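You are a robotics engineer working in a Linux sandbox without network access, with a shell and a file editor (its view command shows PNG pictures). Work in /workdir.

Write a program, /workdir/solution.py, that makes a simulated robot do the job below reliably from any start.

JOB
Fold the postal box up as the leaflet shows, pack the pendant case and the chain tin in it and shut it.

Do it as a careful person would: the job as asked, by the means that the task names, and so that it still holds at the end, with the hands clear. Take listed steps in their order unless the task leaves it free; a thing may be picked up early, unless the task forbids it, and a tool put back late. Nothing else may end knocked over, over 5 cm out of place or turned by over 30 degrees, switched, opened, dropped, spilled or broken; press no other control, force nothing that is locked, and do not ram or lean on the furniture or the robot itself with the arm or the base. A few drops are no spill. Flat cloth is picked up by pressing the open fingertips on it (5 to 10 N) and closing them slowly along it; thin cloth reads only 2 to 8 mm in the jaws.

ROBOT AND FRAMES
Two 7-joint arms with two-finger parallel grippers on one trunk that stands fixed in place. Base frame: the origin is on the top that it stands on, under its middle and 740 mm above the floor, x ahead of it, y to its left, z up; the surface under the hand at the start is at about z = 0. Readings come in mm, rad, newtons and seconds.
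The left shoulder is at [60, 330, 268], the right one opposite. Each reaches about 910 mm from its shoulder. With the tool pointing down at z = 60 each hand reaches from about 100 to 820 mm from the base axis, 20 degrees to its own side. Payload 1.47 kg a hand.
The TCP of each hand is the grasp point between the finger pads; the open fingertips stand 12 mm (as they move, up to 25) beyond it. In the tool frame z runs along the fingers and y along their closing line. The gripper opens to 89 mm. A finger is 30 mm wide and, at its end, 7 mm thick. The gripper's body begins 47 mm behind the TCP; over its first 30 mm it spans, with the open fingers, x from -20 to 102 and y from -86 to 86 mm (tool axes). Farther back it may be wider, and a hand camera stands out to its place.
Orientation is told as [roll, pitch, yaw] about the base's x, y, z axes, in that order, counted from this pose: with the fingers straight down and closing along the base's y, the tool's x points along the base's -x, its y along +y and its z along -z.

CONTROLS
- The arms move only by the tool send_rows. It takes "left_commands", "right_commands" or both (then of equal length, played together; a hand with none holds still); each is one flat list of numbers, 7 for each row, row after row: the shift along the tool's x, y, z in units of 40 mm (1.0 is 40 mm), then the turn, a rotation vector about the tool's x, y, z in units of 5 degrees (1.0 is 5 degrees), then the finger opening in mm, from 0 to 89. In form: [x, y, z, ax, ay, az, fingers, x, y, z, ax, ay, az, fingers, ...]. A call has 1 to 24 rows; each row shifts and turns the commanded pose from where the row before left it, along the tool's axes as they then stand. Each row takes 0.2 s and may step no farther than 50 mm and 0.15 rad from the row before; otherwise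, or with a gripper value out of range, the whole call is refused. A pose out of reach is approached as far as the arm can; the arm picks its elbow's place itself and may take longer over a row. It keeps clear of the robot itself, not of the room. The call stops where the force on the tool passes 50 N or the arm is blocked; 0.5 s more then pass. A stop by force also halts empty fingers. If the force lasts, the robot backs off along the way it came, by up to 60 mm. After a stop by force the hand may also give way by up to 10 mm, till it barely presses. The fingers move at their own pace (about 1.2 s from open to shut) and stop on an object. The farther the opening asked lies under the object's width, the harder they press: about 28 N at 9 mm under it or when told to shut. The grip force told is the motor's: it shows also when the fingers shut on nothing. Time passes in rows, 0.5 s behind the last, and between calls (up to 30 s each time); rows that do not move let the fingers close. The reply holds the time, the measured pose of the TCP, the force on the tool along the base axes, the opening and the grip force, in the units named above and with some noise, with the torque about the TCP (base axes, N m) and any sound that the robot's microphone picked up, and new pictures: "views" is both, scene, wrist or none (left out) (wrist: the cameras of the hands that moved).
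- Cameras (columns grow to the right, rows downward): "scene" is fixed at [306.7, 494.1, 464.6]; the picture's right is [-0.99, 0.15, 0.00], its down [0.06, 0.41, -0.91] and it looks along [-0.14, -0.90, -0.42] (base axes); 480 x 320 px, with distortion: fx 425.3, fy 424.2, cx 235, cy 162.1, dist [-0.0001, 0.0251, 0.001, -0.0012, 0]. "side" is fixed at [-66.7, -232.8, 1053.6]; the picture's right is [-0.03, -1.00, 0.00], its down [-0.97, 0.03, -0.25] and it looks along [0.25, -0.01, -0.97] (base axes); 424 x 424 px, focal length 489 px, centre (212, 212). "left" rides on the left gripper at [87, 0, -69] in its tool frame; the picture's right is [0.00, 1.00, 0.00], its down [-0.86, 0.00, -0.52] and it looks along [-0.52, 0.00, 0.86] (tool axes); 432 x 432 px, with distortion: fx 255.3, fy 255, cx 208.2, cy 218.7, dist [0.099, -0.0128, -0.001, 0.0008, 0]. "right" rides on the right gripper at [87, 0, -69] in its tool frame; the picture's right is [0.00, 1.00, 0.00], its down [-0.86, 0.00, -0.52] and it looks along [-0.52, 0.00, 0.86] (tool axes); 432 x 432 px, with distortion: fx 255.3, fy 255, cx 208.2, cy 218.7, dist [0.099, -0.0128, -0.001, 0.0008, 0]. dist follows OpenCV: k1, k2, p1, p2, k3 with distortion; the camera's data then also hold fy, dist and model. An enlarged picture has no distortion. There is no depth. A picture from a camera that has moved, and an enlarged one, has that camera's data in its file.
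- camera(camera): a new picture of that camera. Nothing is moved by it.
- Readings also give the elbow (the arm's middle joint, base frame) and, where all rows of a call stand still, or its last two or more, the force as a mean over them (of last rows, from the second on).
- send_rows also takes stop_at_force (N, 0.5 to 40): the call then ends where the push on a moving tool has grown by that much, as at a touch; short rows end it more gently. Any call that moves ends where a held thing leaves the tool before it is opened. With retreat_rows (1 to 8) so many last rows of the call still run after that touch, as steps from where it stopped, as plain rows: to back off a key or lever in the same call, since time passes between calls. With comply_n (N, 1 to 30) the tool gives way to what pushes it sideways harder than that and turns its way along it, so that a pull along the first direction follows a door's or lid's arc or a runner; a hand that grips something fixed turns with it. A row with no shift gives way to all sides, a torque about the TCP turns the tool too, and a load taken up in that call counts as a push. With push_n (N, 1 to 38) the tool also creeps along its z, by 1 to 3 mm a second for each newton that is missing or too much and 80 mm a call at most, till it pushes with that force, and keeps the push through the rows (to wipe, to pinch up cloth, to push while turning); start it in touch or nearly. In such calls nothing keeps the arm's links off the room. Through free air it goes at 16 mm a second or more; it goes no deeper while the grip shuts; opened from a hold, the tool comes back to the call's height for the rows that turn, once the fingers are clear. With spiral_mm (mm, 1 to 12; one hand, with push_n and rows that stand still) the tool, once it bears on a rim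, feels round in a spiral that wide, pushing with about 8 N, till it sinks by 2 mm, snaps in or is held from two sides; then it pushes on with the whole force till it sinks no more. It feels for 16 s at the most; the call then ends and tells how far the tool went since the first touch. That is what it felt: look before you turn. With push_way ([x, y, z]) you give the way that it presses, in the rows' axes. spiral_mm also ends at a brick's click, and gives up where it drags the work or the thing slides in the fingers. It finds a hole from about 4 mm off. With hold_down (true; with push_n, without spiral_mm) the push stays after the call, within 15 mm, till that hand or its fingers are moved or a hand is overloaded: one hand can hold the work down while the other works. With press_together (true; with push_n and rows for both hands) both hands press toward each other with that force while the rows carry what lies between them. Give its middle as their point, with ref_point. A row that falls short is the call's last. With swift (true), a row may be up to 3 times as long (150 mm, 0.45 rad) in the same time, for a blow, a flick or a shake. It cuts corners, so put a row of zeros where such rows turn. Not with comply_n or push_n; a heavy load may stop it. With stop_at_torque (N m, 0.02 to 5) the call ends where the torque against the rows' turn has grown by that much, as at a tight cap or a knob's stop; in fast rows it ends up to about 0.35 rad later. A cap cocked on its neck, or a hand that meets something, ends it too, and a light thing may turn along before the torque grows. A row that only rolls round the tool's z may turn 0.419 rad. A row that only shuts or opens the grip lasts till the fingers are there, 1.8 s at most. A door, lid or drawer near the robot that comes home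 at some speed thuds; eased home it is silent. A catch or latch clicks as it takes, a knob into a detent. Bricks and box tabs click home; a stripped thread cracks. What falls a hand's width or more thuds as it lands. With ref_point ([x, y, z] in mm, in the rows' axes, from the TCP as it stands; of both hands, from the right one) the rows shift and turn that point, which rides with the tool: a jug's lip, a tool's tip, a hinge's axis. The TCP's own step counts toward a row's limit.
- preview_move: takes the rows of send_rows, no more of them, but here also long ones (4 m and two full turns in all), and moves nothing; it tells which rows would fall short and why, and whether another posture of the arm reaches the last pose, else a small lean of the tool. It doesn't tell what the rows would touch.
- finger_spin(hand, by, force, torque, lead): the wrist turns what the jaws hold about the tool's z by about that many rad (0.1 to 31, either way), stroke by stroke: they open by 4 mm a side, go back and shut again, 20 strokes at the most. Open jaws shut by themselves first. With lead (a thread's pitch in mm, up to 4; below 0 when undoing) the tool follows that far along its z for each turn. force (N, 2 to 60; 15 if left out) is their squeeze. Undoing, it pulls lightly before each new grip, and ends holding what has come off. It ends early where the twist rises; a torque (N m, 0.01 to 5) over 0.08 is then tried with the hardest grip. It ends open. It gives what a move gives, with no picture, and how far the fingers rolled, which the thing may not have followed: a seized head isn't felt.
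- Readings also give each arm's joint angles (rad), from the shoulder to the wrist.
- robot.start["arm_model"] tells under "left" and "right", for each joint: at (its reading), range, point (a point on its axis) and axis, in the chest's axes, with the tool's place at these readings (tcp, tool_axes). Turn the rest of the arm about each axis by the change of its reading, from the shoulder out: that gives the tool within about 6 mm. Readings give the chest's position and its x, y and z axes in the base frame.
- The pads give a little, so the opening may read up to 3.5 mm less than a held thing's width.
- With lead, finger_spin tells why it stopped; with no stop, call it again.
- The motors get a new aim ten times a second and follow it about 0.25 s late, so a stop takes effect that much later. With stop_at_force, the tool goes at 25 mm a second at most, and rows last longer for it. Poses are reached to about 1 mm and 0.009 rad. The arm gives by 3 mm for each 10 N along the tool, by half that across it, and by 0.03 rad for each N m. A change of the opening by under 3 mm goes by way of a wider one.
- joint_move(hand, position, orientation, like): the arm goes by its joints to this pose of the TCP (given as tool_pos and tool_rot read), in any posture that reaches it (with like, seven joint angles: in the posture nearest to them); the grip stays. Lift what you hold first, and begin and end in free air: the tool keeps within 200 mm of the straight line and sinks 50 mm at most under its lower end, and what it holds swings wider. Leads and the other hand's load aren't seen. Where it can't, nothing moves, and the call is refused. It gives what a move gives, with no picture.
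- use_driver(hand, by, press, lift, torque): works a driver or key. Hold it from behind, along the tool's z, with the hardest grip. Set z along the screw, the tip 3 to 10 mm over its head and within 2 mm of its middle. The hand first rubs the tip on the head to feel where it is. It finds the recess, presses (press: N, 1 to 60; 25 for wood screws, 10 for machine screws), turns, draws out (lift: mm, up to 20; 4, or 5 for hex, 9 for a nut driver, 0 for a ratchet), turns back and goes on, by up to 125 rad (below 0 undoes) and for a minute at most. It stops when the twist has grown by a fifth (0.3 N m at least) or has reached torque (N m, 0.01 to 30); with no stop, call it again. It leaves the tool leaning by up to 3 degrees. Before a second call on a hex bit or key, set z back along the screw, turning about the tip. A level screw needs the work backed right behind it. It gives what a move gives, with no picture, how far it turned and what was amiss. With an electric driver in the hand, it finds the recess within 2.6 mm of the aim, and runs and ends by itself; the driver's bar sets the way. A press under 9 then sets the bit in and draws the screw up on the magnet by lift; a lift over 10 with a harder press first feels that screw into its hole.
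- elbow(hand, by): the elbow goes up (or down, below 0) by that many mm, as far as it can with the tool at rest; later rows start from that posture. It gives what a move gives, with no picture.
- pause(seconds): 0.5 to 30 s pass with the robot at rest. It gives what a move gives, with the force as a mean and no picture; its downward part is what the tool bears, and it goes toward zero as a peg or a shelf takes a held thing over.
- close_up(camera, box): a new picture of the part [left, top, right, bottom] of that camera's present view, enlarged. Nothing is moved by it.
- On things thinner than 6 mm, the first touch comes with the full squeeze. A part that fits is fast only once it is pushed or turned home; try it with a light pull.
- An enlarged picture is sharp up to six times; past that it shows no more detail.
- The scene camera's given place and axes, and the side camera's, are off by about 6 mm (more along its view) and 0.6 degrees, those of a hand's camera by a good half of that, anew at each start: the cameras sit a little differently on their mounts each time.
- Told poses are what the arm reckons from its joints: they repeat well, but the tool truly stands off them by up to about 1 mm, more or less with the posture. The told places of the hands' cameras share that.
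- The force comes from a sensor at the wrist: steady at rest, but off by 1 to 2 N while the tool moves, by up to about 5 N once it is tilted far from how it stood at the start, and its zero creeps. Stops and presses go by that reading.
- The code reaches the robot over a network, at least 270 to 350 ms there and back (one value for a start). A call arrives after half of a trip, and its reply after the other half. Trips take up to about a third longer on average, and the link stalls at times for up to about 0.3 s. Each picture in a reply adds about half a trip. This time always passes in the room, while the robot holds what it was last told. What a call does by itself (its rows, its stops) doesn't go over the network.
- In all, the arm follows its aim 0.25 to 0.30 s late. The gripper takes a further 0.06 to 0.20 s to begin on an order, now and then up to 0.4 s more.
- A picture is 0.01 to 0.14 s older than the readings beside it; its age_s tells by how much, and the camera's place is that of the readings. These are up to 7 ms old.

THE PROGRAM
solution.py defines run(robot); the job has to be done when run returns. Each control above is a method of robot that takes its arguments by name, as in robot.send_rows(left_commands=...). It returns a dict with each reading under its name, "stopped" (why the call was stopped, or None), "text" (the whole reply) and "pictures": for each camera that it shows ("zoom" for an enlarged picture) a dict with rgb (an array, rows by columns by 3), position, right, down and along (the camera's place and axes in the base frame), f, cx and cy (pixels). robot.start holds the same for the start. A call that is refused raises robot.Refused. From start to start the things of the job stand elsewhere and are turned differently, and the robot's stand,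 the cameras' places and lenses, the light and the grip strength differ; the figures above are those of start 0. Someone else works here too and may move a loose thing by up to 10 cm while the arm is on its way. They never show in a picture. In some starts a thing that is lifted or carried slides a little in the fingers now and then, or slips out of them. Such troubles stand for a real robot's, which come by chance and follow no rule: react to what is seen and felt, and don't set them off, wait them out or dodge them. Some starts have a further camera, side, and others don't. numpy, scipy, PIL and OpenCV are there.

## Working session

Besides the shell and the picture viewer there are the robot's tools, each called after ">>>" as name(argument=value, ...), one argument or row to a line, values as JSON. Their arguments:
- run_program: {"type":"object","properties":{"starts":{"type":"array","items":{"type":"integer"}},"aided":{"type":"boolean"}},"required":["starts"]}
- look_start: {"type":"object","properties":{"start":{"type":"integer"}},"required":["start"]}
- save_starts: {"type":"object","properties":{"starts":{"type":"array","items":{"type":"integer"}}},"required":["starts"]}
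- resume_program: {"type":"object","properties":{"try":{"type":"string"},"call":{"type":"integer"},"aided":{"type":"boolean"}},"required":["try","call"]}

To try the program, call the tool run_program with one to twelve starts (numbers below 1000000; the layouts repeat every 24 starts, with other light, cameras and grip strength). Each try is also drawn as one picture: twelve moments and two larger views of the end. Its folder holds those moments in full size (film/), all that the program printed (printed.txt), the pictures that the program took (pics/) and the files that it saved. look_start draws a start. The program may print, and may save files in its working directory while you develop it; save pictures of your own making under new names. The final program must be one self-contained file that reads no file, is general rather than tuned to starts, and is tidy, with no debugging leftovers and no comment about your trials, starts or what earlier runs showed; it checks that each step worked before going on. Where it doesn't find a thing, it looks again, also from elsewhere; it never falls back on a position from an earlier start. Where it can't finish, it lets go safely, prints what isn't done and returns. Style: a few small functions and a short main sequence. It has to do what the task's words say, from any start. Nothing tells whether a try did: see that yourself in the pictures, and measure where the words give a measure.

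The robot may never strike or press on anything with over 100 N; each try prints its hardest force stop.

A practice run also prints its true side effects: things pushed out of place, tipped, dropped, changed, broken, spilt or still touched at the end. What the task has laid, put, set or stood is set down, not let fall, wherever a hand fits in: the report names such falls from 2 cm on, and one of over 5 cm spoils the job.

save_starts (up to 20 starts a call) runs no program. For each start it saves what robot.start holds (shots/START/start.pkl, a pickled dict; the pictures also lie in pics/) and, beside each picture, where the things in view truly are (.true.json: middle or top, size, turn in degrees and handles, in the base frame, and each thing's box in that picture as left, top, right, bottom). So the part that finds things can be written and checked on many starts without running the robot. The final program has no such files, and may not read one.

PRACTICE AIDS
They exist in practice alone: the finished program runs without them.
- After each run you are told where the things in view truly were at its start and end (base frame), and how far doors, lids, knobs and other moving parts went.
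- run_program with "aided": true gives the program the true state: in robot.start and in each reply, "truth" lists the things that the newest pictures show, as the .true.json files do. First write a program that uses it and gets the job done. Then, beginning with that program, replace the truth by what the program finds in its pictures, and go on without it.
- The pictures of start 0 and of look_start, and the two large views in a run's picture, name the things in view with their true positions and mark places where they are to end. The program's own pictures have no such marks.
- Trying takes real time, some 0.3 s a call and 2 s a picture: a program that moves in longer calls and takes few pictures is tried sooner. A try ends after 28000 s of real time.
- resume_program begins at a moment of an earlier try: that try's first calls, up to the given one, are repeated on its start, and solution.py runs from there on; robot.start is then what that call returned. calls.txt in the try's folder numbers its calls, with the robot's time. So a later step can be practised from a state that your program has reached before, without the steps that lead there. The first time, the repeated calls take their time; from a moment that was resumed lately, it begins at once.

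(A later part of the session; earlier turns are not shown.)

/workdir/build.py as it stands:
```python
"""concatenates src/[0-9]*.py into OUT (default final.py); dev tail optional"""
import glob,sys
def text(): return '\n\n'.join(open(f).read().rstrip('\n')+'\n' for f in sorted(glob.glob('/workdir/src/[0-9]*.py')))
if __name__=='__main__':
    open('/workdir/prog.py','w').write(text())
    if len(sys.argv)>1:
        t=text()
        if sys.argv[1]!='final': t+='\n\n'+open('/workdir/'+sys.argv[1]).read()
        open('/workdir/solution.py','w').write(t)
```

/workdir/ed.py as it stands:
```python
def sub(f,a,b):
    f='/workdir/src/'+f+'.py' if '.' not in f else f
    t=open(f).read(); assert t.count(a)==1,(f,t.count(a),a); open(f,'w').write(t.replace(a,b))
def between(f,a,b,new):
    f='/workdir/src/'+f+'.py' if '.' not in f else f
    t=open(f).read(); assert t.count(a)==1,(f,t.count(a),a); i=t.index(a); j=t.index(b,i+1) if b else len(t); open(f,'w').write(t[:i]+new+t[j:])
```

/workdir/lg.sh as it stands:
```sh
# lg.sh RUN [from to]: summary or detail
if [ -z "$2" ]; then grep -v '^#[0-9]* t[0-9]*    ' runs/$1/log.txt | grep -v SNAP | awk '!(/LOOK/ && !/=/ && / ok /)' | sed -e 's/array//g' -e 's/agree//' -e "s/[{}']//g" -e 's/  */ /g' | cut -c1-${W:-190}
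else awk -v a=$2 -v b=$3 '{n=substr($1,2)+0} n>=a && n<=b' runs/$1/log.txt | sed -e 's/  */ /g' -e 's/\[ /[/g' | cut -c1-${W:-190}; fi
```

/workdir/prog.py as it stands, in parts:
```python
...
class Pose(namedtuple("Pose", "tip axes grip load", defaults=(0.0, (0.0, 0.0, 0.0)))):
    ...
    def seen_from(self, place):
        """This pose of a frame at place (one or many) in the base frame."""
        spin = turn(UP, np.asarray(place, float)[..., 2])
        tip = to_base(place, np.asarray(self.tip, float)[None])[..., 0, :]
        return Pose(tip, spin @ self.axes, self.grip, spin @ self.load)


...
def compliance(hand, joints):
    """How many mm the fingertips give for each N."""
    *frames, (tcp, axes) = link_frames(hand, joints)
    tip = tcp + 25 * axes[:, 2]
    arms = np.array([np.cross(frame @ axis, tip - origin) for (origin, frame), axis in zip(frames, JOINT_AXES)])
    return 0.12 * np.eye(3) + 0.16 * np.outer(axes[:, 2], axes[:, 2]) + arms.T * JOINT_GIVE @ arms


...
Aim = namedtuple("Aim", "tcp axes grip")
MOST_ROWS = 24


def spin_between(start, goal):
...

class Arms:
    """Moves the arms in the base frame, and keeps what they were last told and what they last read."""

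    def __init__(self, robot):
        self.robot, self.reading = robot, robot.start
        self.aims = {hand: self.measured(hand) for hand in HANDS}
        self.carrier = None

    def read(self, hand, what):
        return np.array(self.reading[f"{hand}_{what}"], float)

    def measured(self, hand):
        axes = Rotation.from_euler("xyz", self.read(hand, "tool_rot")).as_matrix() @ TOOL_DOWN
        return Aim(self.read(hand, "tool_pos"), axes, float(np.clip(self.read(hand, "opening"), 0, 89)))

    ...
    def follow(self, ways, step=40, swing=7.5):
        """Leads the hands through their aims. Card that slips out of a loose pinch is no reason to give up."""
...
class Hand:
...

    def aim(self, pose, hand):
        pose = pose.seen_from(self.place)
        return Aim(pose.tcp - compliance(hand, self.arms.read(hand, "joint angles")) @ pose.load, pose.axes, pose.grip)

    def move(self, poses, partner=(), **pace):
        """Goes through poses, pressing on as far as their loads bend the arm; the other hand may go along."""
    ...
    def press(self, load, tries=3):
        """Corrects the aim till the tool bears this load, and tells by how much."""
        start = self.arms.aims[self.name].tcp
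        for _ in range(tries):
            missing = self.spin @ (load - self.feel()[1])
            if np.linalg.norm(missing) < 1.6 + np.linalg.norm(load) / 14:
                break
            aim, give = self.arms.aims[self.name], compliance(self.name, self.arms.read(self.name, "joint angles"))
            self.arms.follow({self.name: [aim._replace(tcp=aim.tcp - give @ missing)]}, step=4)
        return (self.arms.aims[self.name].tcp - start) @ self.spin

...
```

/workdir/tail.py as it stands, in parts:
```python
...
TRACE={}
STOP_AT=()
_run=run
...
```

```bash
cd /workdir; cat src/9_job.py
```

```text
# ---------------------------------------------------------------- keeping track

class Sight:
    """What is known of the room, the box and the things, and the looks that keep it true."""

    def __init__(self, arms):
        self.arms, self.tracker = arms, Tracker()
        self.room, self.place, self.angles, self.board, self.things = None, None, {}, None, {}
        self.colours, self.locked, self.latest = {}, set(), []

    def pictures(self):
        return [(hand, self.arms.robot.camera(camera=hand)["pictures"][hand]) for hand in HANDS]

    def views(self, pictures=None):
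        pictures = pictures or self.pictures()
        return [View(hand, picture, self.colours[hand], self.tracker.mount(hand)) for hand, picture in pictures]

    def survey(self):
        """Maps the table from high postures; these are safe before anything is known."""
        self.arms.draw_in()
        order = sorted(HANDS, key=lambda hand: self.arms.pose(hand).tip[1] * np.sign(SHOULDER[hand][1]))
        pictures = []
        for lookouts in ((230, -90), (230, 0), (230, 90)), ((150, 45), (300, -45)):
            for (y, camera), hand in product(lookouts, order):
                side = np.sign(SHOULDER[hand][1])
                pose = Pose(np.array([310, y * side, 318]), tool(camera * side), 89)
                self.arms.swing(hand, pose.tcp, pose.axes, solve(hand, pose)[0])
                pictures += self.pictures() if hand == order[-1] else []
            self.colours = {hand: table_colour([picture for owner, picture in pictures if owner == hand]) for hand in HANDS}
            views = self.views(pictures)
            guess = search_box(views, {}, range(-180, 180, 5))
            if guess is not None and self.recognise(views, [guess]):
                self.board = search_board(views)
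                self.room = Room(views, footprint(shape({})[0], self.place), self.board)
                self.spot_things(views)
                return
        raise Failure("the flat box is not to be seen")

    def obstacle(self, changes=None):
        return to_base(self.place, box_points({**self.angles, **(changes or {})}))

    def peer(self, spot, camera):
        """Views from high above a spot, with the camera near the given heading if there is room for that."""
        offsets = np.array(list(product((0, -70, 70), (0, -70, 70), range(-180, 180, 30))), float)
        places, pose = offsets + [spot[0], spot[1], camera], Pose(UP * 240, tool(0), 80)
        liking = -np.linalg.norm(offsets * [1, 1, 0.6], axis=1) / 10
        scores = np.array([np.minimum(track_slack(self.room, hand, [pose], places, 0), 30) * 2 + liking for hand in HANDS])
        k, best = np.unravel_index(scores.argmax(), scores.shape)
        if scores.max() > 0:
            travel(self.arms, self.room, self.obstacle(), {HANDS[k]: [pose.seen_from(places[best])]})
            self.arms.grip(HANDS[k], pose.grip)
        return self.views()

    def recognise(self, views, guesses, unsure=None):
        """Fits the box to the views, starting from the best guess; tells whether they bear the fit out."""
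        angles = {**self.angles, **(unsure or {})}

        def merit(guess):
            return np.subtract(*agreement(views, self.tracker.fit(views, guess, angles, reaches=(16, 8))[0], angles))

        place = max(guesses, key=merit) if len(guesses) > 1 else guesses[0]
        if unsure:
            place = self.tracker.fit(views, place, angles, list(unsure), reaches=(16, 8, 4))[0]
            for names in [list(unsure)[:2], *zip(unsure), *zip(unsure)]:
                angles = gauge(views, place, angles, names)
        loose = [name for name, angle in angles.items() if angle and name not in self.locked]
        place, angles, doubt = self.tracker.fit(views, place, angles, loose)
        good, bad = agreement(views, place, angles)
        if doubt > 4 or good < max(15, 2.5 * bad):
            return False
        self.place, self.angles, _ = self.tracker.fit(views, place, angles, loose, reaches=(3,), learn=True)
        self.latest = views
        return True

    def lacking(self, proof):
        return [name for name, least in proof.items() if self.angles[name] < least]

    def follow_box(self, guesses=None, unsure=None, proof=None):
        """Finds the box where it is expected, or else by looks from several sides.
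        That a fold falls short of its proof is believed only after two such looks."""
        guesses, proof, before = guesses or [self.place], proof or {}, self.angles
        if self.recognise(self.views(), guesses, unsure) and not self.lacking(proof):
            return
        views, (x, y, yaw) = [], guesses[-1]
        for k, (dx, dy, camera) in enumerate(((0, 0, 0), (0, 0, 90), (0, 0, -90), (0, 150, 45), (0, -150, -45))):
            views += self.peer((x + dx, y + dy), camera)
            self.angles = before
            found = search_box(views, {**before, **(unsure or {})}, yaw + np.arange(-60, 61, 5))
            if self.recognise(views, guesses + ([] if found is None else [found]), unsure) and (k or not self.lacking(proof)):
                return
        raise Failure("the box is not to be seen")

    def spot_things(self, views, things=THINGS):
        """Notes the things that these views show, and returns the last one's place."""
        allowed = (self.room.support > 0) & (fixture_gap(GRID) > 5)
        for thing in things:
            place = search_thing(views, thing, allowed)
            if place is not None:
                self.things[thing.name] = place
        return place

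    def find_thing(self, thing):
        """Looks for a thing where it last was, round there, on the board and all over the table."""
        known = [place[:2] for place in (self.things.pop(thing.name, None), self.board, self.place) if place is not None]
        around = [known[0] + 110 * heading(a)[:2] for a in (0, 90, 180, 270)]
        for k, spot in enumerate(known + around + list(product((180, 380), (-550, -200, 200, 550)))):
            if self.spot_things(self.peer(spot, 70 * k), [thing]) is not None:
                return
        raise Failure(f"the {thing.name} is not to be seen")

    def in_box(self, thing):
        """Where a thing lies in the frame of the box, or None if it lies outside."""
        spot = ((self.things[thing.name] - self.place) @ turn(UP, self.place[2]))[:2]
        return spot if (abs(spot) < [70, 55]).all() else None

    def check_packed(self, thing):
        self.things[thing.name] = self.place
        if self.spot_things(self.latest, [thing]) is None or self.in_box(thing) is None:
            self.find_thing(thing)
        if self.in_box(thing) is None:
            raise Moved(f"the {thing.name} is not in the box")

    def floor_under(self, place):
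        on_board = self.board is not None and footprint([BOARD], self.board)[cells(place)]
        return BOARD[0, 2] if on_board else CARD * footprint(shape(self.angles)[0], self.place)[cells(place)]


# ---------------------------------------------------------------- the job

Destination = namedtuple("Destination", "cost roads goal leeway")


class Moved(Upset):
    """Something is no longer where it was."""


class Short(Upset):
    """A fold has not come far enough."""


class Job:
    """Works through the stages, and moves the box whenever the next step has no room."""

    def __init__(self, robot):
        self.arms = Arms(robot)
        self.sight = Sight(self.arms)
        self.stages = [list(stage) for stage in STAGES]
        self.barred, self.bad_handles, self.moves = set(), set(), 0
        self.unsure, self.put_back, self.sequel = {}, None, None

    def approach(self, plan, hand, place, states=({},)):
        """Brings the hands to where a plan begins, given the place of its frame and the states that the box may be in."""
        tracks = {h: [pose.seen_from(place) for pose in [first] + track]
                  for h, first, track in zip((hand, OTHER[hand]), plan.firsts, plan.tracks)}
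        travel(self.arms, self.sight.room, np.vstack([self.sight.obstacle(state) for state in states]), tracks)

    def approach_box(self, plan, hand):
        before = self.sight.place
        self.approach(plan, hand, before)
        self.sight.follow_box()
        if np.linalg.norm((self.sight.place - before) * [1, 1, 3]) > 15:
            raise Moved("the box has been moved")
        if self.far_from(plan, hand):
            self.approach(plan, hand, self.sight.place)

    def far_from(self, plan, hand):
        """Whether a hand's body is far from where a plan wants it to begin."""
        wanted = [hand_at(first.seen_from(self.sight.place))[0][-5:] for first in plan.firsts]
        present = [hand_at(self.arms.pose(h))[0][-5:] for h in (hand, OTHER[hand])]
        return any(np.linalg.norm(there - here, axis=1).max() > 35 for there, here in zip(wanted, present))

    def act(self, act, option, hand, place):
        act(Hand(self.arms, hand, place), Hand(self.arms, OTHER[hand], place), **option)

    def picks(self, thing, box):
        """For each hand and lean that can pick a thing up, with the box at this place (if any), the best plan for that."""
        sight = self.sight
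        place, ways = sight.things[thing.name], {}
        others = [(30.0, footprint([other.outline], sight.things[other.name]))
                  for other in THINGS if other is not thing and other.name in sight.things]
        raised = [panel for panel in shape(sight.angles)[0] if panel[:, 2].max() > 9 and box is not None]
        room = sight.room.with_loose(*others, *((panel[:, 2].max(), footprint([panel], box)) for panel in raised))
        cameras = range(0, 360, 90 if len(thing.yaws) > 1 else 30)
        options = varied([dict(width=thing.width, floor=sight.floor_under(place))], lean=LEANS, camera=cameras)
        for plan, hand in product((draft(pick_up, option) for option in options), HANDS):
            slack = min(track_slack(room, hand, plan.tracks[0], place[None], 0)[0], 30)
            if slack > ways.get((hand, plan.option["lean"]), (3,))[0]:
                ways[hand, plan.option["lean"]] = slack, plan
        best = max([slack for slack, _ in ways.values()], default=0)
        return {key: plan for key, (slack, plan) in ways.items() if slack >= min(best, 12)}

    def unusable(self, box):
        """The ways of packing whose grasp cannot pick their thing up, with the box at this place (if any)."""
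        barred = set()
        for step in (step for stage in self.stages for step in stage if step.thing and step.name in self.sight.things):
            picks = self.picks(step.thing, box)
            barred |= {kind(step, option, hand) for option, hand in product(step.options, HANDS)
                       if (hand, option["lean"]) not in picks}
        return barred

    def ways(self, place, barred=frozenset()):
        """For each step of the present stage, with the box at this place: the best way's slack, the step, and that way."""
        barred = barred | (self.unusable(place) if self.stages[0][0].thing else set())
        found = [step_slack(self.sight.room, step, self.sight.angles, place[None], 3, 25, barred) for step in self.stages[0]]
        return [(slack, step, way) for step, ((slack,), (way,)) in zip(self.stages[0], found)]

    def fetch(self, thing, hand, lean):
        """Picks a thing up, and notes how to put it back."""
        sight = self.sight
        plan, before = self.picks(thing, sight.place)[hand, lean], sight.things[thing.name]
        self.approach(plan, hand, before)
        self.arms.grip(hand, plan.firsts[0].grip)
        seen = sight.spot_things([view for view in sight.views() if view.camera == hand], [thing]) is not None
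        if not seen:
            sight.find_thing(thing)
        place = sight.things[thing.name]
        place[2] = before[2] + (place[2] - before[2] + 45) % 90 - 45
        if np.linalg.norm(place - before) > 20:
            raise Moved(f"the {thing.name} has been moved")
        if not seen:
            self.approach(plan, hand, place)
        self.put_back = partial(self.lay_back, plan, hand, place)
        self.act(pick_up, plan.option, hand, place)

    def lay_back(self, plan, hand, place):
        self.approach(plan, hand, place)
        self.act(partial(set_down, spot=(0, 0)), plan.option, hand, place)

    def settle(self):
        """Sets the box level if the last step may have left it rocked back."""
        if self.sequel:
            plan, hand = self.sequel
            self.approach(plan, hand, self.sight.place, (self.unsure, {**self.unsure, **ROCKED, "floor": 34}))
            self.act(level, plan.option, hand, self.sight.place)
            self.sequel = None

    def do(self, step, plan, hand):
        sight = self.sight
        sequel = step.sequel and step_slack(sight.room, step.sequel, sight.angles, sight.place[None], 3, 25)[1][0]
        if step.thing:
            self.fetch(step.thing, hand, plan.option["lean"])
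        self.approach_box(plan, hand)
        self.unsure, self.sequel = step.result, sequel
        self.act(step.act, plan.option, hand, sight.place)
        self.settle()
        sight.follow_box(unsure=step.result, proof=step.proof)
        self.unsure = {}
        if sight.lacking(step.proof):
            raise Short(f"the {sight.lacking(step.proof)[0]} is not folded far enough")
        if step.thing:
            sight.check_packed(step.thing)
        sight.angles.update(step.locks)
        sight.locked.update(step.locks)
        sight.things.pop(step.name, None)
        self.stages[0].remove(step)

    def shift(self, handle, places):
        """Moves the box through these places by one handle."""
        sight = self.sight
        places = np.array(places[:9] if handle.act is drag else places)

        def option():
            offsets = (places - sight.place) @ turn(UP, sight.place[2])
            return dict(pose=handle.pose, places=offsets * [1, 1, handle.act is not drag])

        self.bad_handles.add(handle.kind)
        self.approach_box(draft(handle.act, option()), handle.hand)
        start = sight.place
        self.act(handle.act, option(), handle.hand, start)
        parts = (1,) if handle.act is slide else (0.4, 0.6, 1, 0.8)
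        sight.follow_box([start + (places[-1] - start) * part for part in parts])
        if np.linalg.norm(sight.place - start) < np.linalg.norm(places[-1] - start) / 5 - 2:
            raise Upset("the box does not follow")
        self.bad_handles.discard(handle.kind)

    def destination(self, start, slack):
        """The best place for the coming steps, with more than this slack, that the box can be slid to, or None."""
        room, angles, barred, maps = self.sight.room, self.sight.angles, self.unusable(None), {}
        for least, toll in (14, 0), (9, 200), (6, 400), (3, 600):
            if least <= slack + 1:
                break
            leeway = 8 if least > 8 else 3
            roads = maps[leeway] = maps.get(leeway) or Roads(room, start, angles, leeway, self.bad_handles)
            for goal in best_places(room, roads, self.stages, angles, least, barred):
                place = roads.places[goal]
                workable = max(way[0] for way in self.ways(place)) >= least - 2
                if workable and (roads.turns or not dead_end(room, self.stages[0], angles, place)):
                    return Destination(roads.cost[goal] + toll, roads, goal, leeway)
        return None

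    def turn_blank(self, cost, slack):
        """Turns the flat blank if that gives a cheaper way on than this; tells whether it did."""
        best = None
        for angle, sense in product((8, 15, 22, 30, 37, 45, 60), (1, -1)):
            toll = 300 + 5 * angle
            way = toll + 300 < cost and turning(self.sight.room, self.sight.place, angle * sense, self.bad_handles)
            after = way and self.destination(way[1][-1], slack)
            if after and toll + after.cost < cost:
                best, cost = way, toll + after.cost
        if best:
            self.shift(*best)
        return best is not None

    def make_room(self, slack):
        """Moves the box toward where the coming steps have more slack; tells whether there is such a place."""
        sight = self.sight
        found = self.destination(sight.place, slack)
        if not any(sight.angles.values()) and self.turn_blank(found.cost if found else np.inf, slack):
            return True
        if found is None:
            return False
        _, roads, goal, leeway = found
        target, self.barred = roads.places[goal], set()
        for _ in range(14):
            self.shift(*roads.legs(goal)[0])
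            if roads.apart(sight.place, target) < 9:
                break
            roads = Roads(sight.room, sight.place, sight.angles, leeway, self.bad_handles)
            goal = np.argmin(np.where(np.isfinite(roads.cost), roads.apart(roads.places, target), np.inf))
            if roads.cost[goal] == 0:
                break
        return True

    def leave_inside(self, step):
        """Counts a thing that has slipped into the box as packed; the other one gets the free half."""
        across = self.sight.in_box(step.thing)[0]
        free = np.copysign(np.clip(62 - abs(across), 38, 48), -across)
        self.stages[0] = [packing(other.thing, free) for other in self.stages[0] if other is not step]
        del self.sight.things[step.name]

    def advance(self):
        """Does one step of the present stage, or else moves the box."""
        sight = self.sight
        for step in (step for step in self.stages[0] if step.thing):
            if step.name not in sight.things:
                sight.find_thing(step.thing)
            if sight.in_box(step.thing) is not None:
                return self.leave_inside(step)
        slack, step, way = max(self.ways(sight.place, self.barred), key=lambda way: way[0])
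        if slack < 8 and self.moves < 6 and sight.angles.get("lid", 0) < 45:
            self.moves += 1
            if self.make_room(slack):
                return
        if slack < 3:
            raise Failure(f"there is no room for the {step.name}")
        try:
            self.do(step, *way)
        except (Moved, Short):
            raise
        except Upset:
            self.barred.add(kind(step, way[0].option, way[1]))
            raise
        self.bad_handles, self.moves = set(), 0

    def recover(self):
        """Gets the hands free after an upset, and looks at what has come of it."""
        self.arms.stand_clear()
        if self.arms.carrier and self.arms.pose(self.arms.carrier).grip > 30:
            self.put_back()
        self.arms.carrier = None
        self.settle()
        self.sight.follow_box(unsure=self.unsure)
        self.unsure = {}

    def work(self):
        upsets, shaken = 0, False
        while self.stages:
            try:
                if self.sight.room is None:
                    self.sight.survey()
                elif shaken:
                    self.recover()
                shaken = False
                self.advance()
            except Upset as upset:
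                print(f"anew: {upset}")
                upsets, shaken = upsets + 1, True
                if upsets > 14:
                    raise Failure("too much has gone wrong") from upset
            self.stages = [stage for stage in self.stages if stage]

    def finish(self):
        """Sets down what is held and takes the hands away."""
        try:
            self.arms.stand_clear()
            if self.arms.carrier:
                self.put_back()
            if self.sight.room:
                travel(self.arms, self.sight.room, self.sight.obstacle(), {})
        except Upset as upset:
            print(f"the hands stay where they are: {upset}")


def run(robot):
    job = Job(robot)
    try:
        job.work()
    except (Failure, Upset) as failure:
        print(f"giving up, {failure}; not done:", ", ".join(step.name for stage in job.stages for step in stage))
    job.finish()
```

```bash
cd /workdir; cp -r src src_056; cat > e1.py <<'EOF'
from ed import *
sub('7_drive','''MOST_ROWS = 24
''','''MOST_ROWS = 24
MOST_GIVE = 32
''')
sub('7_drive','''class Arms:
''','''def bounded(give):
    """An arm that is held back too far from its aim counts as blocked, so a press has to stay short of that."""
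    return give * MOST_GIVE / max(np.linalg.norm(give), MOST_GIVE)


class Arms:
''')
sub('7_drive','''    def aim(self, pose, hand):
        pose = pose.seen_from(self.place)
        return Aim(pose.tcp - compliance(hand, self.arms.read(hand, "joint angles")) @ pose.load, pose.axes, pose.grip)
''','''    def aim(self, pose, hand):
        pose = pose.seen_from(self.place)
        give = compliance(hand, self.arms.read(hand, "joint angles")) @ pose.load
        return Aim(pose.tcp - bounded(give), pose.axes, pose.grip)
''')
sub('7_drive','''            aim, give = self.arms.aims[self.name], compliance(self.name, self.arms.read(self.name, "joint angles"))
            self.arms.follow({self.name: [aim._replace(tcp=aim.tcp - give @ missing)]}, step=4)
''','''            aim, here = self.arms.aims[self.name], self.arms.measured(self.name).tcp
            give = here - aim.tcp + compliance(self.name, self.arms.read(self.name, "joint angles")) @ missing
            self.arms.follow({self.name: [aim._replace(tcp=here - bounded(give))]}, step=4)
''')
EOF
python3 e1.py; python3 build.py tail.py; sed -n '/^#6[0-9] /p;/^#7[0-2] /p' runs/057_start221/log.txt | cut -c1-420; grep -h "STOP" runs/0[45]*/log.txt | grep -i "force" | cut -c1-200 | tail -20
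```

```text
#60 t107    se l [-16.5 302.4 115.4] F[-0.1  0.1 -0.2] g0.0 e1  
#62 t107 LOOK 2 ok [301.3 345.4 -52.4] err  agree 225 2 
#63 t115    jo l [-99.5  62.  249.9] F[ 0.1 -0.1  0. ] g0.0 e230  
#64 t117    jo l [ 65.1   0.4 115. ] F[ 0.2 -0.4 -0.4] g0.0 e222  
#66 t117 LOOK 2 ok [300.4 345.  -52.4] err  agree 228 4 
#66 t117 ACT drag {} left {'pose': array([65.,  0.,  3.]), 'places': array([-21.1,  55.2,  -0. ])}
#67 t119    se l [ 65.2  -0.3 115. ] F[ 0.3  0.1 -0.1] g0.0 e0  
#68 t121    se l [64.4 -0.2 10.1] F[ 0.3 -0.2  0.1] g0.0 e1  
#69 t123    se l [64.5 -0.   2.9] F[-0.1 -0.2  4.3] g0.0 e3  
#70 t124    se l [64.5 -0.   2.7] F[-0.8 -0.8  9.6] g0.0 e5  
#71 t125    se l [63.2  7.3  2.8] F[-0.2  0.1  0.3] g0.0 e52 STOP stopped in row 4 (left hand): the force on the tool passed its limit at 50 N (the readings are from after the  
#71 t125       AT l tcp[344.6, 299.4, 27.4] rot[-0.002, -0.002, 0.656] q[0.157, -0.133, -0.056, 2.902, -0.023, 0.368, -2.363] r tcp[310.0, -230.0, 330.1] rot[0.0, 0.0, 1.571] q[0.337, -0.719, 0.028, 2.358, 0.019, 1.503, 1.929] {'left_commands': [-0.07, -0.02, -0.03, 0.0, 0.0, 0.0, 0.0, -0.18, 0.02, 0.0, 0.0, 0.0, 0.0, 0.0, -0.18, 0.02, 0.0, 0.0, 0.0, 0.0, 0.0, -0.18, 0.02, 0.0, 0.0, 0.0, 0.0, 0.0, -0.18, 0.02, 0.0, 0
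#71 t125 !! Upset stopped in row 4 (left hand): the force on the tool passed its limit at 50 N (the readings are from after the stop); the commanded pose is now the measured one
#72 t128    se l [ 62.4   6.9 115. ] F[-0.1  0.1 -0.3] g0.0 e1  
#419 t878    se l [38.   2.  11.1] F[-0.4 -0.2  0.8] g54.0 e10 STOP stopped in row 7 (left hand): the force on the tool changed by as much as was asked; the commanded pose now li 
#440 t913    se l [-38.3   2.6  13.8] F[-0.3 -0.8  1. ] g48.1 e10 STOP stopped in row 7 (left hand): the force on the tool changed by as much as was asked; the commanded pose now li 
#455 t971    se r [-38.    1.9  12.8] F[-0.6  0.1  1.3] g48.4 e8 STOP stopped in row 7 (right hand): the force on the tool changed by as much as was asked; the commanded pose now l 
#478 t1007    se l [38.1  1.7 11.2] F[-1.1 -0.1  0.7] g54.4 e10 STOP stopped in row 7 (left hand): the force on the tool changed by as much as was asked; the commanded pose now li 
#463 t988    se r [38.7  2.  14. ] F[0.2 0.1 1.1] g54.0 e10 STOP stopped in row 7 (right hand): the force on the tool changed by as much as was asked; the commanded pose now l 
#485 t1026    se r [-37.7   2.   13.3] F[0.1 0.6 0.9] g48.2 e9 STOP stopped in row 7 (right hand): the force on the tool changed by as much as was asked; the commanded pose now l 
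#516 t1002    se l [38.1  2.2 16.4] F[-1.4  0.3  0.4] g56.4 e8 STOP stopped in row 7 (left hand): the force on the tool changed by as much as was asked; the commanded pose now li 
#537 t1033    se l [-38.2   2.2  13.1] F[-0.6  0.4  0.5] g47.9 e9 STOP stopped in row 7 (left hand): the force on the tool changed by as much as was asked; the commanded pose now li 
#688 t1452    se l [-37.8   1.8  13. ] F[ 0.5 -0.8  0.3] g48.3 e9 STOP stopped in row 7 (left hand): the force on the tool changed by as much as was asked; the commanded pose now li 
#735 t1545    se r [38.4  2.2 11. ] F[0.5 0.8 1.8] g56.8 e9 STOP stopped in row 7 (right hand): the force on the tool changed by as much as was asked; the commanded pose now l 
#455 t930    se r [-38.    2.4  16.1] F[ 0.5 -0.  -0.2] g47.6 e8 STOP stopped in row 7 (right hand): the force on the tool changed by as much as was asked; the commanded pose now l 
#496 t1047    se l [-38.9   2.2  13.3] F[ 0.   0.1 -0.4] g48.0 e9 STOP stopped in row 7 (left hand): the force on the tool changed by as much as was asked; the commanded pose now li 
#519 t1088    se r [38.   2.5 17.7] F[-0.3  0.8  0.2] g54.5 e10 q3=-0.7 STOP stopped in row 7 (right hand): the force on the tool changed by as much as was asked; the commanded pose now l 
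#568 t1207    se l [-38.4   2.4  13.1] F[-0.5 -1.5  1.8] g48.4 e8 STOP stopped in row 7 (left hand): the force on the tool changed by as much as was asked; the commanded pose now li 
#591 t1243    se l [38.1  1.6 18. ] F[-0.  -1.8  2. ] g56.4 e10 STOP stopped in row 7 (left hand): the force on the tool changed by as much as was asked; the commanded pose now li 
#456 t984    se r [38.6  2.6 10.6] F[ 0.1 -0.5  0. ] g54.0 e10 STOP stopped in row 7 (right hand): the force on the tool changed by as much as was asked; the commanded pose now l 
#482 t1031    se r [-37.7   2.1  14. ] F[ 0.9 -0.6  0.3] g48.0 e9 STOP stopped in row 7 (right hand): the force on the tool changed by as much as was asked; the commanded pose now l 
#71 t125    se l [63.2  7.3  2.8] F[-0.2  0.1  0.3] g0.0 e52 STOP stopped in row 4 (left hand): the force on the tool passed its limit at 50 N (the readings are from after the  
#492 t1036    se l [37.6  1.9 17.1] F[-0.8  0.6  0.8] g54.0 e9 STOP stopped in row 7 (left hand): the force on the tool changed by as much as was asked; the commanded pose now li 
#515 t1075    se l [-38.4   2.3  13.2] F[-0.1  0.6  0.3] g47.9 e9 STOP stopped in row 7 (left hand): the force on the tool changed by as much as was asked; the commanded pose now li 
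```

```bash
cd /workdir; for f in runs/0[3-5]*/log.txt; do grep -n -B6 "passed its limit" $f | grep -E "ACT|STOP" | cut -c1-190 | sed "s|^|${f:5:13} |"; done | tail -30; grep -c "ACT drag" runs/0[3-5]*/log.txt | awk -F: '{s+=$2} END {print s}'
```

```text
036_start3/lo 288-#302 t590 ACT fold_flap {} right {'lean': 20, 'toward': 0, 'distance': 80, 'camera': 0}
036_start3/lo 291:#305 t596    se l [  0.1 175.4   7. ] F[ 0.9 -0.4  2.5] g0.0 e14 STOP stopped in row 6 (left hand): the force on the tool passed its limit at 59 N (the readings are from after the  
036_start3/lo 464:#491 t934    se l [  4.   58.  124.6] F[-1.7  1.3  4.6] g82.4 e40 q3=0.5 STOP stopped in row 6 (left hand): the force on the tool passed its limit at 55 N (the readings are from after th
037_start13/l 282:#300 t577    se l [ -2.1 -55.8  41.4] F[ 1.2  7.3 13. ] g35.6 e27 STOP stopped in row 7 (left hand): the force on the tool passed its limit at 58 N (the readings are from after the  
037_start4/lo 293:#306 t641    se l [ -2.8 -56.4  44. ] F[ 2.3  5.4 12.7] g41.6 e29 q3=0.3 STOP stopped in row 6 (left hand): the force on the tool passed its limit at 56 N (the readings are from after th
037_start6/lo 63-#71 t117 ACT drag {} left {'pose': array([  0., 190.,   3.]), 'places': array([-66.1,  49.4,  -0. ])}
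037_start6/lo 68:#76 t127    se l [-45.  222.8   2.8] F[ 0.2 -0.3  1.5] g0.0 e26 STOP stopped in row 8 (left hand): the force on the tool passed its limit at 50 N (the readings are from after the  
037_start6/lo 300:#322 t613    se l [ -68.1 -114.7   34.3] F[-0.2 -0.7  3.7] g0.0 e61 STOP stopped in row 19 (left hand): the force on the tool passed its limit at 50 N (the readings are from after the 
037_start8/lo 244:#254 t508    se l [ -3.  -53.9  43.4] F[ 2.9  5.2 13.3] g35.3 e29 q3=0.3 STOP stopped in row 5 (left hand): the force on the tool passed its limit at 57 N (the readings are from after th
047_start61/l 326:#347 t690    se r [ -1.4 281.6  16. ] F[ 0.2 -0.1 -0.1] g29.6 e147 q3=-0.5 STOP stopped in row 4 (left hand): the force on the tool passed its limit at 50 N (the readings are from after 
047_start68/l 26-#30 t64 ACT drag {} right {'pose': array([65.,  0.,  3.]), 'places': array([ 10.1, -31.6,  -0. ])}
047_start68/l 31:#35 t73    se r [ 74.8 -15.7   3.3] F[0.3 0.2 1.5] g0.0 e17 STOP stopped in row 5 (right hand): the force on the tool passed its limit at 50 N (the readings are from after the 
047_start69/l 100-#106 t265 ACT fold_side {'side': -1} right {'lean': 32, 'toward': 0, 'distance': 130, 'camera': 90, 'along': -35}
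047_start69/l 102:#108 t269    se l [ 42.6 -35.9  23.8] F[0.3 1.9 5.8] g0.0 e11 STOP stopped in row 5 (left hand): the force on the tool passed its limit at 50 N (the readings are from after the  
047_start69/l 110-#116 t281 ACT fold_side {'side': -1} right {'lean': 32, 'toward': 0, 'distance': 130, 'camera': -90, 'along': -35}
047_start69/l 112:#118 t285    se l [ 41.7 -35.7  24.1] F[0.1 2.5 6.3] g0.0 e11 STOP stopped in row 5 (left hand): the force on the tool passed its limit at 50 N (the readings are from after the  
048_start129/ 627:#661 t1302    se r [ -0.5 -57.3  62.1] F[-0.4  0.2 -1. ] g0.0 e93 STOP stopped in row 2 (right hand): the force on the tool passed its limit at 50 N (the readings are from after the 
048_start133/ 88:#95 t190    se r [-161.8  -34.3   -0.6] F[ 0.2 -0.4  0.1] g0.0 e2 STOP stopped in row 4 (right hand): the force on the tool passed its limit at 50 N (the readings are from after the 
048_start133/ 407-#427 t881 ACT fold_wing {'side': -1} left {'lean': 25, 'toward': 85, 'distance': 128, 'camera': 90}
048_start133/ 410:#430 t890    se r [ 45.3 203.    8.4] F[ 2.1 -1.1  6.4] g0.0 e9 q3=-1.0 STOP stopped in row 5 (right hand): the force on the tool passed its limit at 56 N (the readings are from after th
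048_start133/ 425-#444 t913 ACT fold_wing {'side': -1} left {'lean': 25, 'toward': 85, 'distance': 128, 'camera': -90}
048_start133/ 428:#447 t921    se r [ 46.2 202.1   8.2] F[ 2.  -0.1  6.8] g0.0 e8 q3=-1.0 STOP stopped in row 5 (right hand): the force on the tool passed its limit at 56 N (the readings are from after th
048_start133/ 444-#462 t946 ACT fold_wing {'side': -1} left {'lean': 25, 'toward': 85, 'distance': 128, 'camera': 130}
048_start133/ 447:#465 t955    se r [ 46.1 201.9   7.2] F[ 1.7 -0.8  5.1] g0.0 e8 q3=-1.0 STOP stopped in row 5 (right hand): the force on the tool passed its limit at 55 N (the readings are from after th
057_start221/ 59-#66 t117 ACT drag {} left {'pose': array([65.,  0.,  3.]), 'places': array([-21.1,  55.2,  -0. ])}
057_start221/ 64:#71 t125    se l [63.2  7.3  2.8] F[-0.2  0.1  0.3] g0.0 e52 STOP stopped in row 4 (left hand): the force on the tool passed its limit at 50 N (the readings are from after the  
201
```

>>> run_program(
  starts=[219,221],
)

```text
start 219: the program ran to its end; ended at 1102 s after 501 calls; force stops 0; side effects: none; picture: runs/058_start219/film.png
truly, at the start (base frame, mm): postal box middle [176.0, 117.0, 2.0], turned -77.0 degrees; pendant case middle [174.0, -179.0, 19.0], turned 121.0 degrees; postal box inside top [178.0, 117.0, 3.0], turned -77.0 degrees; chain tin middle [255.0, -130.0, 18.0], turned 121.0 degrees; postal box leaflet middle [573.0, 54.0, 133.0], turned -94.0 degrees; postal box lid flap middle [446.0, 177.0, 2.0], turned to 0.0 degrees (shut 90.0, open 0.0); postal box lid middle [361.0, 158.0, 2.0], turned to 0.0 degrees (shut 90.0, open 0.0); postal box left lid wing middle [342.0, 258.0, 2.0], turned to 0.0 degrees (shut 90.0, open 0.0); postal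 box right lid wing middle [386.0, 60.0, 2.0], turned to 0.0 degrees (shut 90.0, open 0.0); postal box back wall middle [271.0, 138.0, 2.0], turned to -0.0 degrees (shut 90.0, open 0.0); postal box right back ear middle [295.0, 29.0, 2.0], turned to 0.0 degrees (shut 90.0, open 0.0); order board middle [215.0, -155.0, 5.0], turned 121.0 degrees; postal box left back ear middle [246.0, 247.0, 2.0], turned to 0.0 degrees (shut 90.0, open 0.0); postal box right side middle [201.0, 7.0, 2.0], turned to -0.0 degrees (shut 90.0, open 0.0); postal box left side middle [152.0, 226.0, 2.0], turned to -0.0 degrees (shut 90.0, open 0.0); postal box right front ear middle [105.0, -14.0, 2.0], turned to -0.0 degrees (shut 90.0, open 0.0)
truly, at the end (base frame, mm): postal box middle [304.0, 332.0, 2.0], turned -178.0 degrees; pendant case middle [269.0, 326.0, 13.0], turned -91.0 degrees; postal box inside top [304.0, 330.0, 3.0], turned -178.0 degrees; chain tin middle [338.0, 330.0, 12.0], turned -87.0 degrees; postal box wall top middle [302.0, 400.0, 53.0], turned to 90.8 degrees (shut 90.0, open 0.0); postal box lid middle [304.0, 325.0, 52.0], turned to 92.7 degrees (shut 90.0, open 0.0); postal box lid flap middle [302.0, 392.0, 31.0], turned to 87.0 degrees (shut 90.0, open 0.0); postal box left front ear middle [359.0, 402.0, 27.0], turned to 89.6 degrees (shut 90.0, open 0.0); postal box inner wall middle [302.0, 396.0, 27.0], turned to 88.5 degrees (shut 90.0, open 0.0); postal box front wall middle [302.0, 404.0, 27.0], turned to 89.4 degrees (shut 90.0, open 0.0); postal box left lid wing middle [384.0, 330.0, 33.0], turned to 94.9 degrees (shut 90.0, open 0.0); postal box left side middle [390.0, 334.0, 27.0], turned to 89.9 degrees (shut 90.0, open 0.0); postal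 box right front ear middle [245.0, 398.0, 27.0], turned to 89.6 degrees (shut 90.0, open 0.0); postal box right lid wing middle [224.0, 325.0, 33.0], turned to 94.3 degrees (shut 90.0, open 0.0); postal box left back ear middle [364.0, 265.0, 27.0], turned to 89.5 degrees (shut 90.0, open 0.0); order board middle [215.0, -155.0, 5.0], turned 121.0 degrees
truly, parts that move: postal box lid flap turns from 90 (shut) to 0 (open) degrees: 0 at the start, -4.1 to 103.1 on the way, 87 at the end; postal box lid turns from 90 (shut) to 0 (open) degrees: 0 at the start, -0.4 to 92.7 on the way, 92.7 at the end; postal box left lid wing turns from 90 (shut) to 0 (open) degrees: 0 at the start, 0 to 168.1 on the way, 94.9 at the end; postal box right lid wing turns from 90 (shut) to 0 (open) degrees: 0 at the start, 0 to 167 on the way, 94.3 at the end; postal box back wall turns from 90 (shut) to 0 (open) degrees: -0 at the start, -0.8 to 90.5 on the way, 87.5 at the end; postal box right back ear turns from 90 (shut) to 0 (open) degrees: 0 at the start, -52.1 to 166.2 on the way, 89.5 at the end; postal box left back ear turns from 90 (shut) to 0 (open) degrees: 0 at the start, -57.1 to 165.6 on the way, 89.5 at the end; postal box right side turns from 90 (shut) to 0 (open) degrees: -0 at the start, -0 to 152.8 on the way, 89.9 at the end

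start 221: the program ran to its end; ended at 1169 s after 561 calls; force stops 0; side effects: none; picture: runs/058_start221/film.png
truly, at the start (base frame, mm): postal box middle [176.0, 151.0, 2.0], turned -62.0 degrees; pendant case middle [227.0, -252.0, 19.0], turned 158.0 degrees; postal box inside top [178.0, 152.0, 3.0], turned -62.0 degrees; chain tin middle [262.0, -164.0, 18.0], turned 158.0 degrees; postal box right lid wing middle [394.0, 153.0, 2.0], turned to 0.0 degrees (shut 90.0, open 0.0); postal box lid middle [343.0, 241.0, 2.0], turned to 0.0 degrees (shut 90.0, open 0.0); order board middle [245.0, -208.0, 5.0], turned 158.0 degrees; postal box back wall middle [262.0, 197.0, 2.0], turned to -0.0 degrees (shut 90.0, open 0.0); postal box right back ear middle [315.0, 98.0, 2.0], turned to 0.0 degrees (shut 90.0, open 0.0); postal box leaflet middle [570.0, 59.0, 133.0], turned -89.0 degrees; postal box lid flap middle [420.0, 283.0, 2.0], turned to 0.0 degrees (shut 90.0, open 0.0); postal box left lid wing middle [297.0, 332.0, 2.0], turned to 0.0 degrees (shut 90.0, open 0.0); postal box right side middle [229.0, 52.0, 2.0], turned to -0.0 degrees (shut 90.0, open 0.0); postal box left back ear middle [208.0, 296.0, 2.0], turned to 0.0 degrees (shut 90.0, open 0.0); postal box left side middle [123.0, 250.0, 2.0], turned to -0.0 degrees (shut 90.0, open 0.0); postal box right front ear middle [144.0, 6.0, 2.0], turned to -0.0 degrees (shut 90.0, open 0.0)
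truly, at the end (base frame, mm): postal box middle [271.0, 151.0, 2.0], turned -16.0 degrees; pendant case middle [313.0, 143.0, 13.0], turned 73.0 degrees; postal box inside top [271.0, 152.0, 3.0], turned -16.0 degrees; chain tin middle [239.0, 164.0, 12.0], turned 142.0 degrees; postal box wall top middle [252.0, 85.0, 52.0], turned to 93.6 degrees (shut 90.0, open 0.0); postal box lid middle [273.0, 158.0, 52.0], turned to 92.7 degrees (shut 90.0, open 0.0); postal box lid flap middle [254.0, 93.0, 31.0], turned to 86.9 degrees (shut 90.0, open 0.0); postal box inner wall middle [253.0, 89.0, 27.0], turned to 85.6 degrees (shut 90.0, open 0.0); postal box front wall middle [251.0, 82.0, 27.0], turned to 89.5 degrees (shut 90.0, open 0.0); postal box right front ear middle [307.0, 69.0, 27.0], turned to 89.6 degrees (shut 90.0, open 0.0); postal box left front ear middle [197.0, 101.0, 27.0], turned to 89.6 degrees (shut 90.0, open 0.0); postal box right lid wing middle [348.0, 133.0, 33.0], turned to 96.6 degrees (shut 90.0, open 0.0); postal box left lid wing middle [195.0, 177.0, 33.0], turned to 94.6 degrees (shut 90.0, open 0.0); postal box right side middle [354.0, 127.0, 27.0], turned to 89.8 degrees (shut 90.0, open 0.0); postal box left side middle [187.0, 175.0, 27.0], turned to 89.7 degrees (shut 90.0, open 0.0); order board middle [245.0, -208.0, 5.0], turned 158.0 degrees
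truly, parts that move: postal box right lid wing turns from 90 (shut) to 0 (open) degrees: 0 at the start, 0 to 171.4 on the way, 96.6 at the end; postal box lid turns from 90 (shut) to 0 (open) degrees: 0 at the start, -0.3 to 92.7 on the way, 92.7 at the end; postal box back wall turns from 90 (shut) to 0 (open) degrees: -0 at the start, -0.7 to 90.5 on the way, 87.6 at the end; postal box right back ear turns from 90 (shut) to 0 (open) degrees: 0 at the start, -60.9 to 165.7 on the way, 89.4 at the end; postal box lid flap turns from 90 (shut) to 0 (open) degrees: 0 at the start, -3.8 to 99.6 on the way, 86.9 at the end; postal box left lid wing turns from 90 (shut) to 0 (open) degrees: 0 at the start, 0 to 167.8 on the way, 94.6 at the end; postal box right side turns from 90 (shut) to 0 (open) degrees: -0 at the start, -0 to 155.4 on the way, 89.8 at the end; postal box left back ear turns from 90 (shut) to 0 (open) degrees: 0 at the start, -58.5 to 163.7 on the way, 89.4 at the end
```

```bash
cd /workdir; cat runs/058_start2*/printed.txt; ./lg.sh 058_start219 | cut -c1-200 | sed -n 1,14p; sed -n '/^#6[1-9] /p;/^#7[0-9] /p' runs/058_start219/log.txt | cut -c1-170; grep -h "!!" runs/058_start2*/log.txt | cut -c1-200; grep -ho "e3[0-9] " runs/058_start2*/log.txt | sort | uniq -c
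```

```text
#15 t24 SPOT (pendant case, ([ 172., -176., 36.]), None, None) (chain tin, ([ 248., -132., 0.]), None, None) last [ 248. -132. 0.]
#21 t41 ACT fold_side side: 1 right lean: 25, toward: -85, distance: 130, camera: 0, along: 0
#40 t84 LOOK 2 ok [174.5 116.4 -77. ] err 183 17 rs=91/nan rfe=-27/nan rbe=-27/nan
#44 t103 ACT slide right pose: ([86.5, 0. , 30. ]), places: ([-2.6, 81.6, 75.1])
#59 t131 ACT fold_side side: -1 right lean: 22, toward: 45, distance: 130, camera: 0, along: -35
#78 t175 LOOK 2 ok [252.7 136.9 -1.7] err 186 1 ls=89/nan lfe=-30/nan lbe=-29/nan
#83 t189 ACT fold_ear side: 1, end: -1 right lean: 15, camera: 0
#98 t219 LOOK 2 ok [252.1 135.4 -1.5] err 135 11 rfe=85/nan
#103 t226 ACT fold_ear side: 1, end: 1 left lean: 15, camera: 0
#118 t256 LOOK 2 ok [252. 135.3 -1.3] err 156 4 rbe=85/nan
#123 t276 ACT slide right pose: ([-86.5, 0. , 30. ]), places: ([-42.7, 78.7, 127.4])
#138 t305 ACT fold_ear side: -1, end: 1 right lean: 15, camera: -60
#153 t334 LOOK 2 ok [208.6 217.4 127. ] err 127 13 lbe=85/nan
#158 t342 ACT fold_ear side: -1, end: -1 left lean: 15, camera: 0
#61 t135    se l [ 43.3 -34.2  15.2] F[0.5 0.1 0.3] g0.0 e1  
#62 t138    se l [ 43.5 -34.7   6.4] F[ 3.2  0.9 19.1] g0.0 e12  
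#63 t139    se l [ 43.3 -34.7   6. ] F[ 3.2  2.8 33.1] g0.0 e19  
#64 t140    se l [ 43.3 -34.7   6. ] F[ 3.3  2.6 33.1] g0.0 e19 r [-161.1  -35.   115.3] F[-0.6 -0.2  0.2] g0.0 e0  
#65 t142    se l [ 43.3 -34.7   6. ] F[ 3.   2.8 33.5] g0.0 e19 r [-161.4  -35.1    9.9] F[ 0.1  0.6 -0.1] g0.0 e0  
#66 t144    se l [ 43.3 -34.7   6. ] F[ 3.   2.5 33.1] g0.0 e19 r [-161.4  -36.3   -0.6] F[-0.2 -1.8  4.1] g0.0 e2  
#67 t146    se l [ 43.3 -34.7   6. ] F[ 3.1  2.5 33.1] g0.0 e19 r [-152.   -35.7   -1.1] F[-9.6 -0.5  3.5] g0.0 e5  
#68 t147    se l [ 43.3 -34.7   6. ] F[ 3.2  2.6 33. ] g0.0 e19 r [-152.   -35.8   -1.1] F[-11.2   0.4   3.2] g0.0 e6  
#69 t150    se l [ 43.6 -34.8   6. ] F[ 3.5  2.4 32.6] g0.0 e19 r [-141.6  -36.1   30.8] F[-10.4   0.2   2.7] g0.0 e6  
#70 t152    se l [ 43.6 -34.8   6. ] F[ 3.7  2.2 32.7] g0.0 e19 r [-157.9  -35.4   19.7] F[ 0.   0.  -0.2] g0.0 e0  
#71 t156    se l [ 43.6 -34.9   6. ] F[ 3.6  2.4 32.5] g0.0 e19 r [-102.8  -35.1   25.6] F[-4.3  0.3  0.6] g0.0 e2  
#72 t159    se l [ 43.7 -34.9   6. ] F[ 3.7  2.3 32.3] g0.0 e19 r [-69.5 -35.6  22.8] F[-9.5 -4.2 17.3] g0.0 e10  
#73 t168    pa l [ 43.7 -35.    6. ] F[ 3.7  2.  32.3] g0.0 e19 r [-66.5 -35.5  18.5] F[-4.3  1.1  6.9] g0.0 e5  
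#74 t172    se l [ 43.7 -35.1   6. ] F[ 3.8  1.9 32.2] g0.0 e19 r [-130.1  -35.6  114.7] F[ 0.1 -0.5  0. ] g0.0 e1  
#75 t174    se l [ 44.1 -35.4  19.7] F[ 1.  -0.4  0.2] g0.0 e1  
#76 t175    se l [ 69.9  -8.3 112.6] F[0.8 0.  0.4] g0.0 e0  
#78 t175 LOOK 2 ok [252.7 136.9  -1.7] err  agree 186 1 ls=89/nan lfe=-30/nan lbe=-29/nan
#78 t175 SNAP ['right front ear', 'right back ear', 'left front ear', 'left back ear']
#79 t182    jo l [ 86.5  40.6 113. ] F[ 0.4 -0.2 -0.3] g0.0 e49  
     29 e32 
      1 e34 
      2 e36 
      1 e37 
```

```bash
cd /workdir; for f in runs/058_start2*/log.txt; do grep -E "e3[2-7] " $f | cut -c1-150 | awk 'NR<=6 || /e3[3-7] /'; echo; done; ls runs/057_start219/snap*; sed -i "s/^STOP_AT=()/STOP_AT=('right front ear',)/" tail.py; python3 build.py tail.py; echo "057_start219 56" > resume.txt
```

```text
#3 t4    jo r [ 350.  -125.3  251.8] F[ 0.1  0.  -0.3] g88.8 e32  
#100 t224    jo l [122.8  46.6 114.9] F[ 0.4 -0.3 -0.1] g0.0 e36  
#155 t340    jo l [-122.9  -47.6  114.5] F[-0.7 -0.6 -0.1] g0.0 e34  

#95 t172    se r [21.4 34.9  6.4] F[ 4.4 -2.7 27.7] g0.0 e32  
#96 t174    se r [21.5 34.9  6.4] F[ 3.3  0.8 26.4] g0.0 e32  
#97 t175    se r [21.5 34.9  6.3] F[ 4.8 -3.3 28.5] g0.0 e32  
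#98 t176    se l [-162.1   35.2  115.7] F[-0.1 -0.2 -0.1] g0.0 e1 r [21.5 34.9  6.3] F[ 4.7 -3.4 28.6] g0.0 e32  
#99 t178    se l [-161.4   35.1   10.3] F[0.1 0.2 0.1] g0.0 e0 r [21.5 34.9  6.3] F[ 4.8 -3.5 28.7] g0.0 e32  
#100 t179    se l [-161.5   33.7   -0.1] F[ 0.4 -2.   5.8] g0.0 e2 r [21.4 34.9  6.3] F[ 4.5 -3.1 28.6] g0.0 e32  
#176 t366    jo r [-122.1   42.9  115.6] F[-0.2 -0.1 -0.4] g0.0 e37  
#230 t483    jo l [122.7  47.6 115.5] F[ 0.  -0.1 -0.3] g0.0 e36  

runs/057_start219/snap101.pkl
runs/057_start219/snap114.pkl
runs/057_start219/snap15.pkl
runs/057_start219/snap42.pkl
runs/057_start219/snap56.pkl
runs/057_start219/snap68.pkl
runs/057_start219/snap79.pkl
runs/057_start219/snap90.pkl
```

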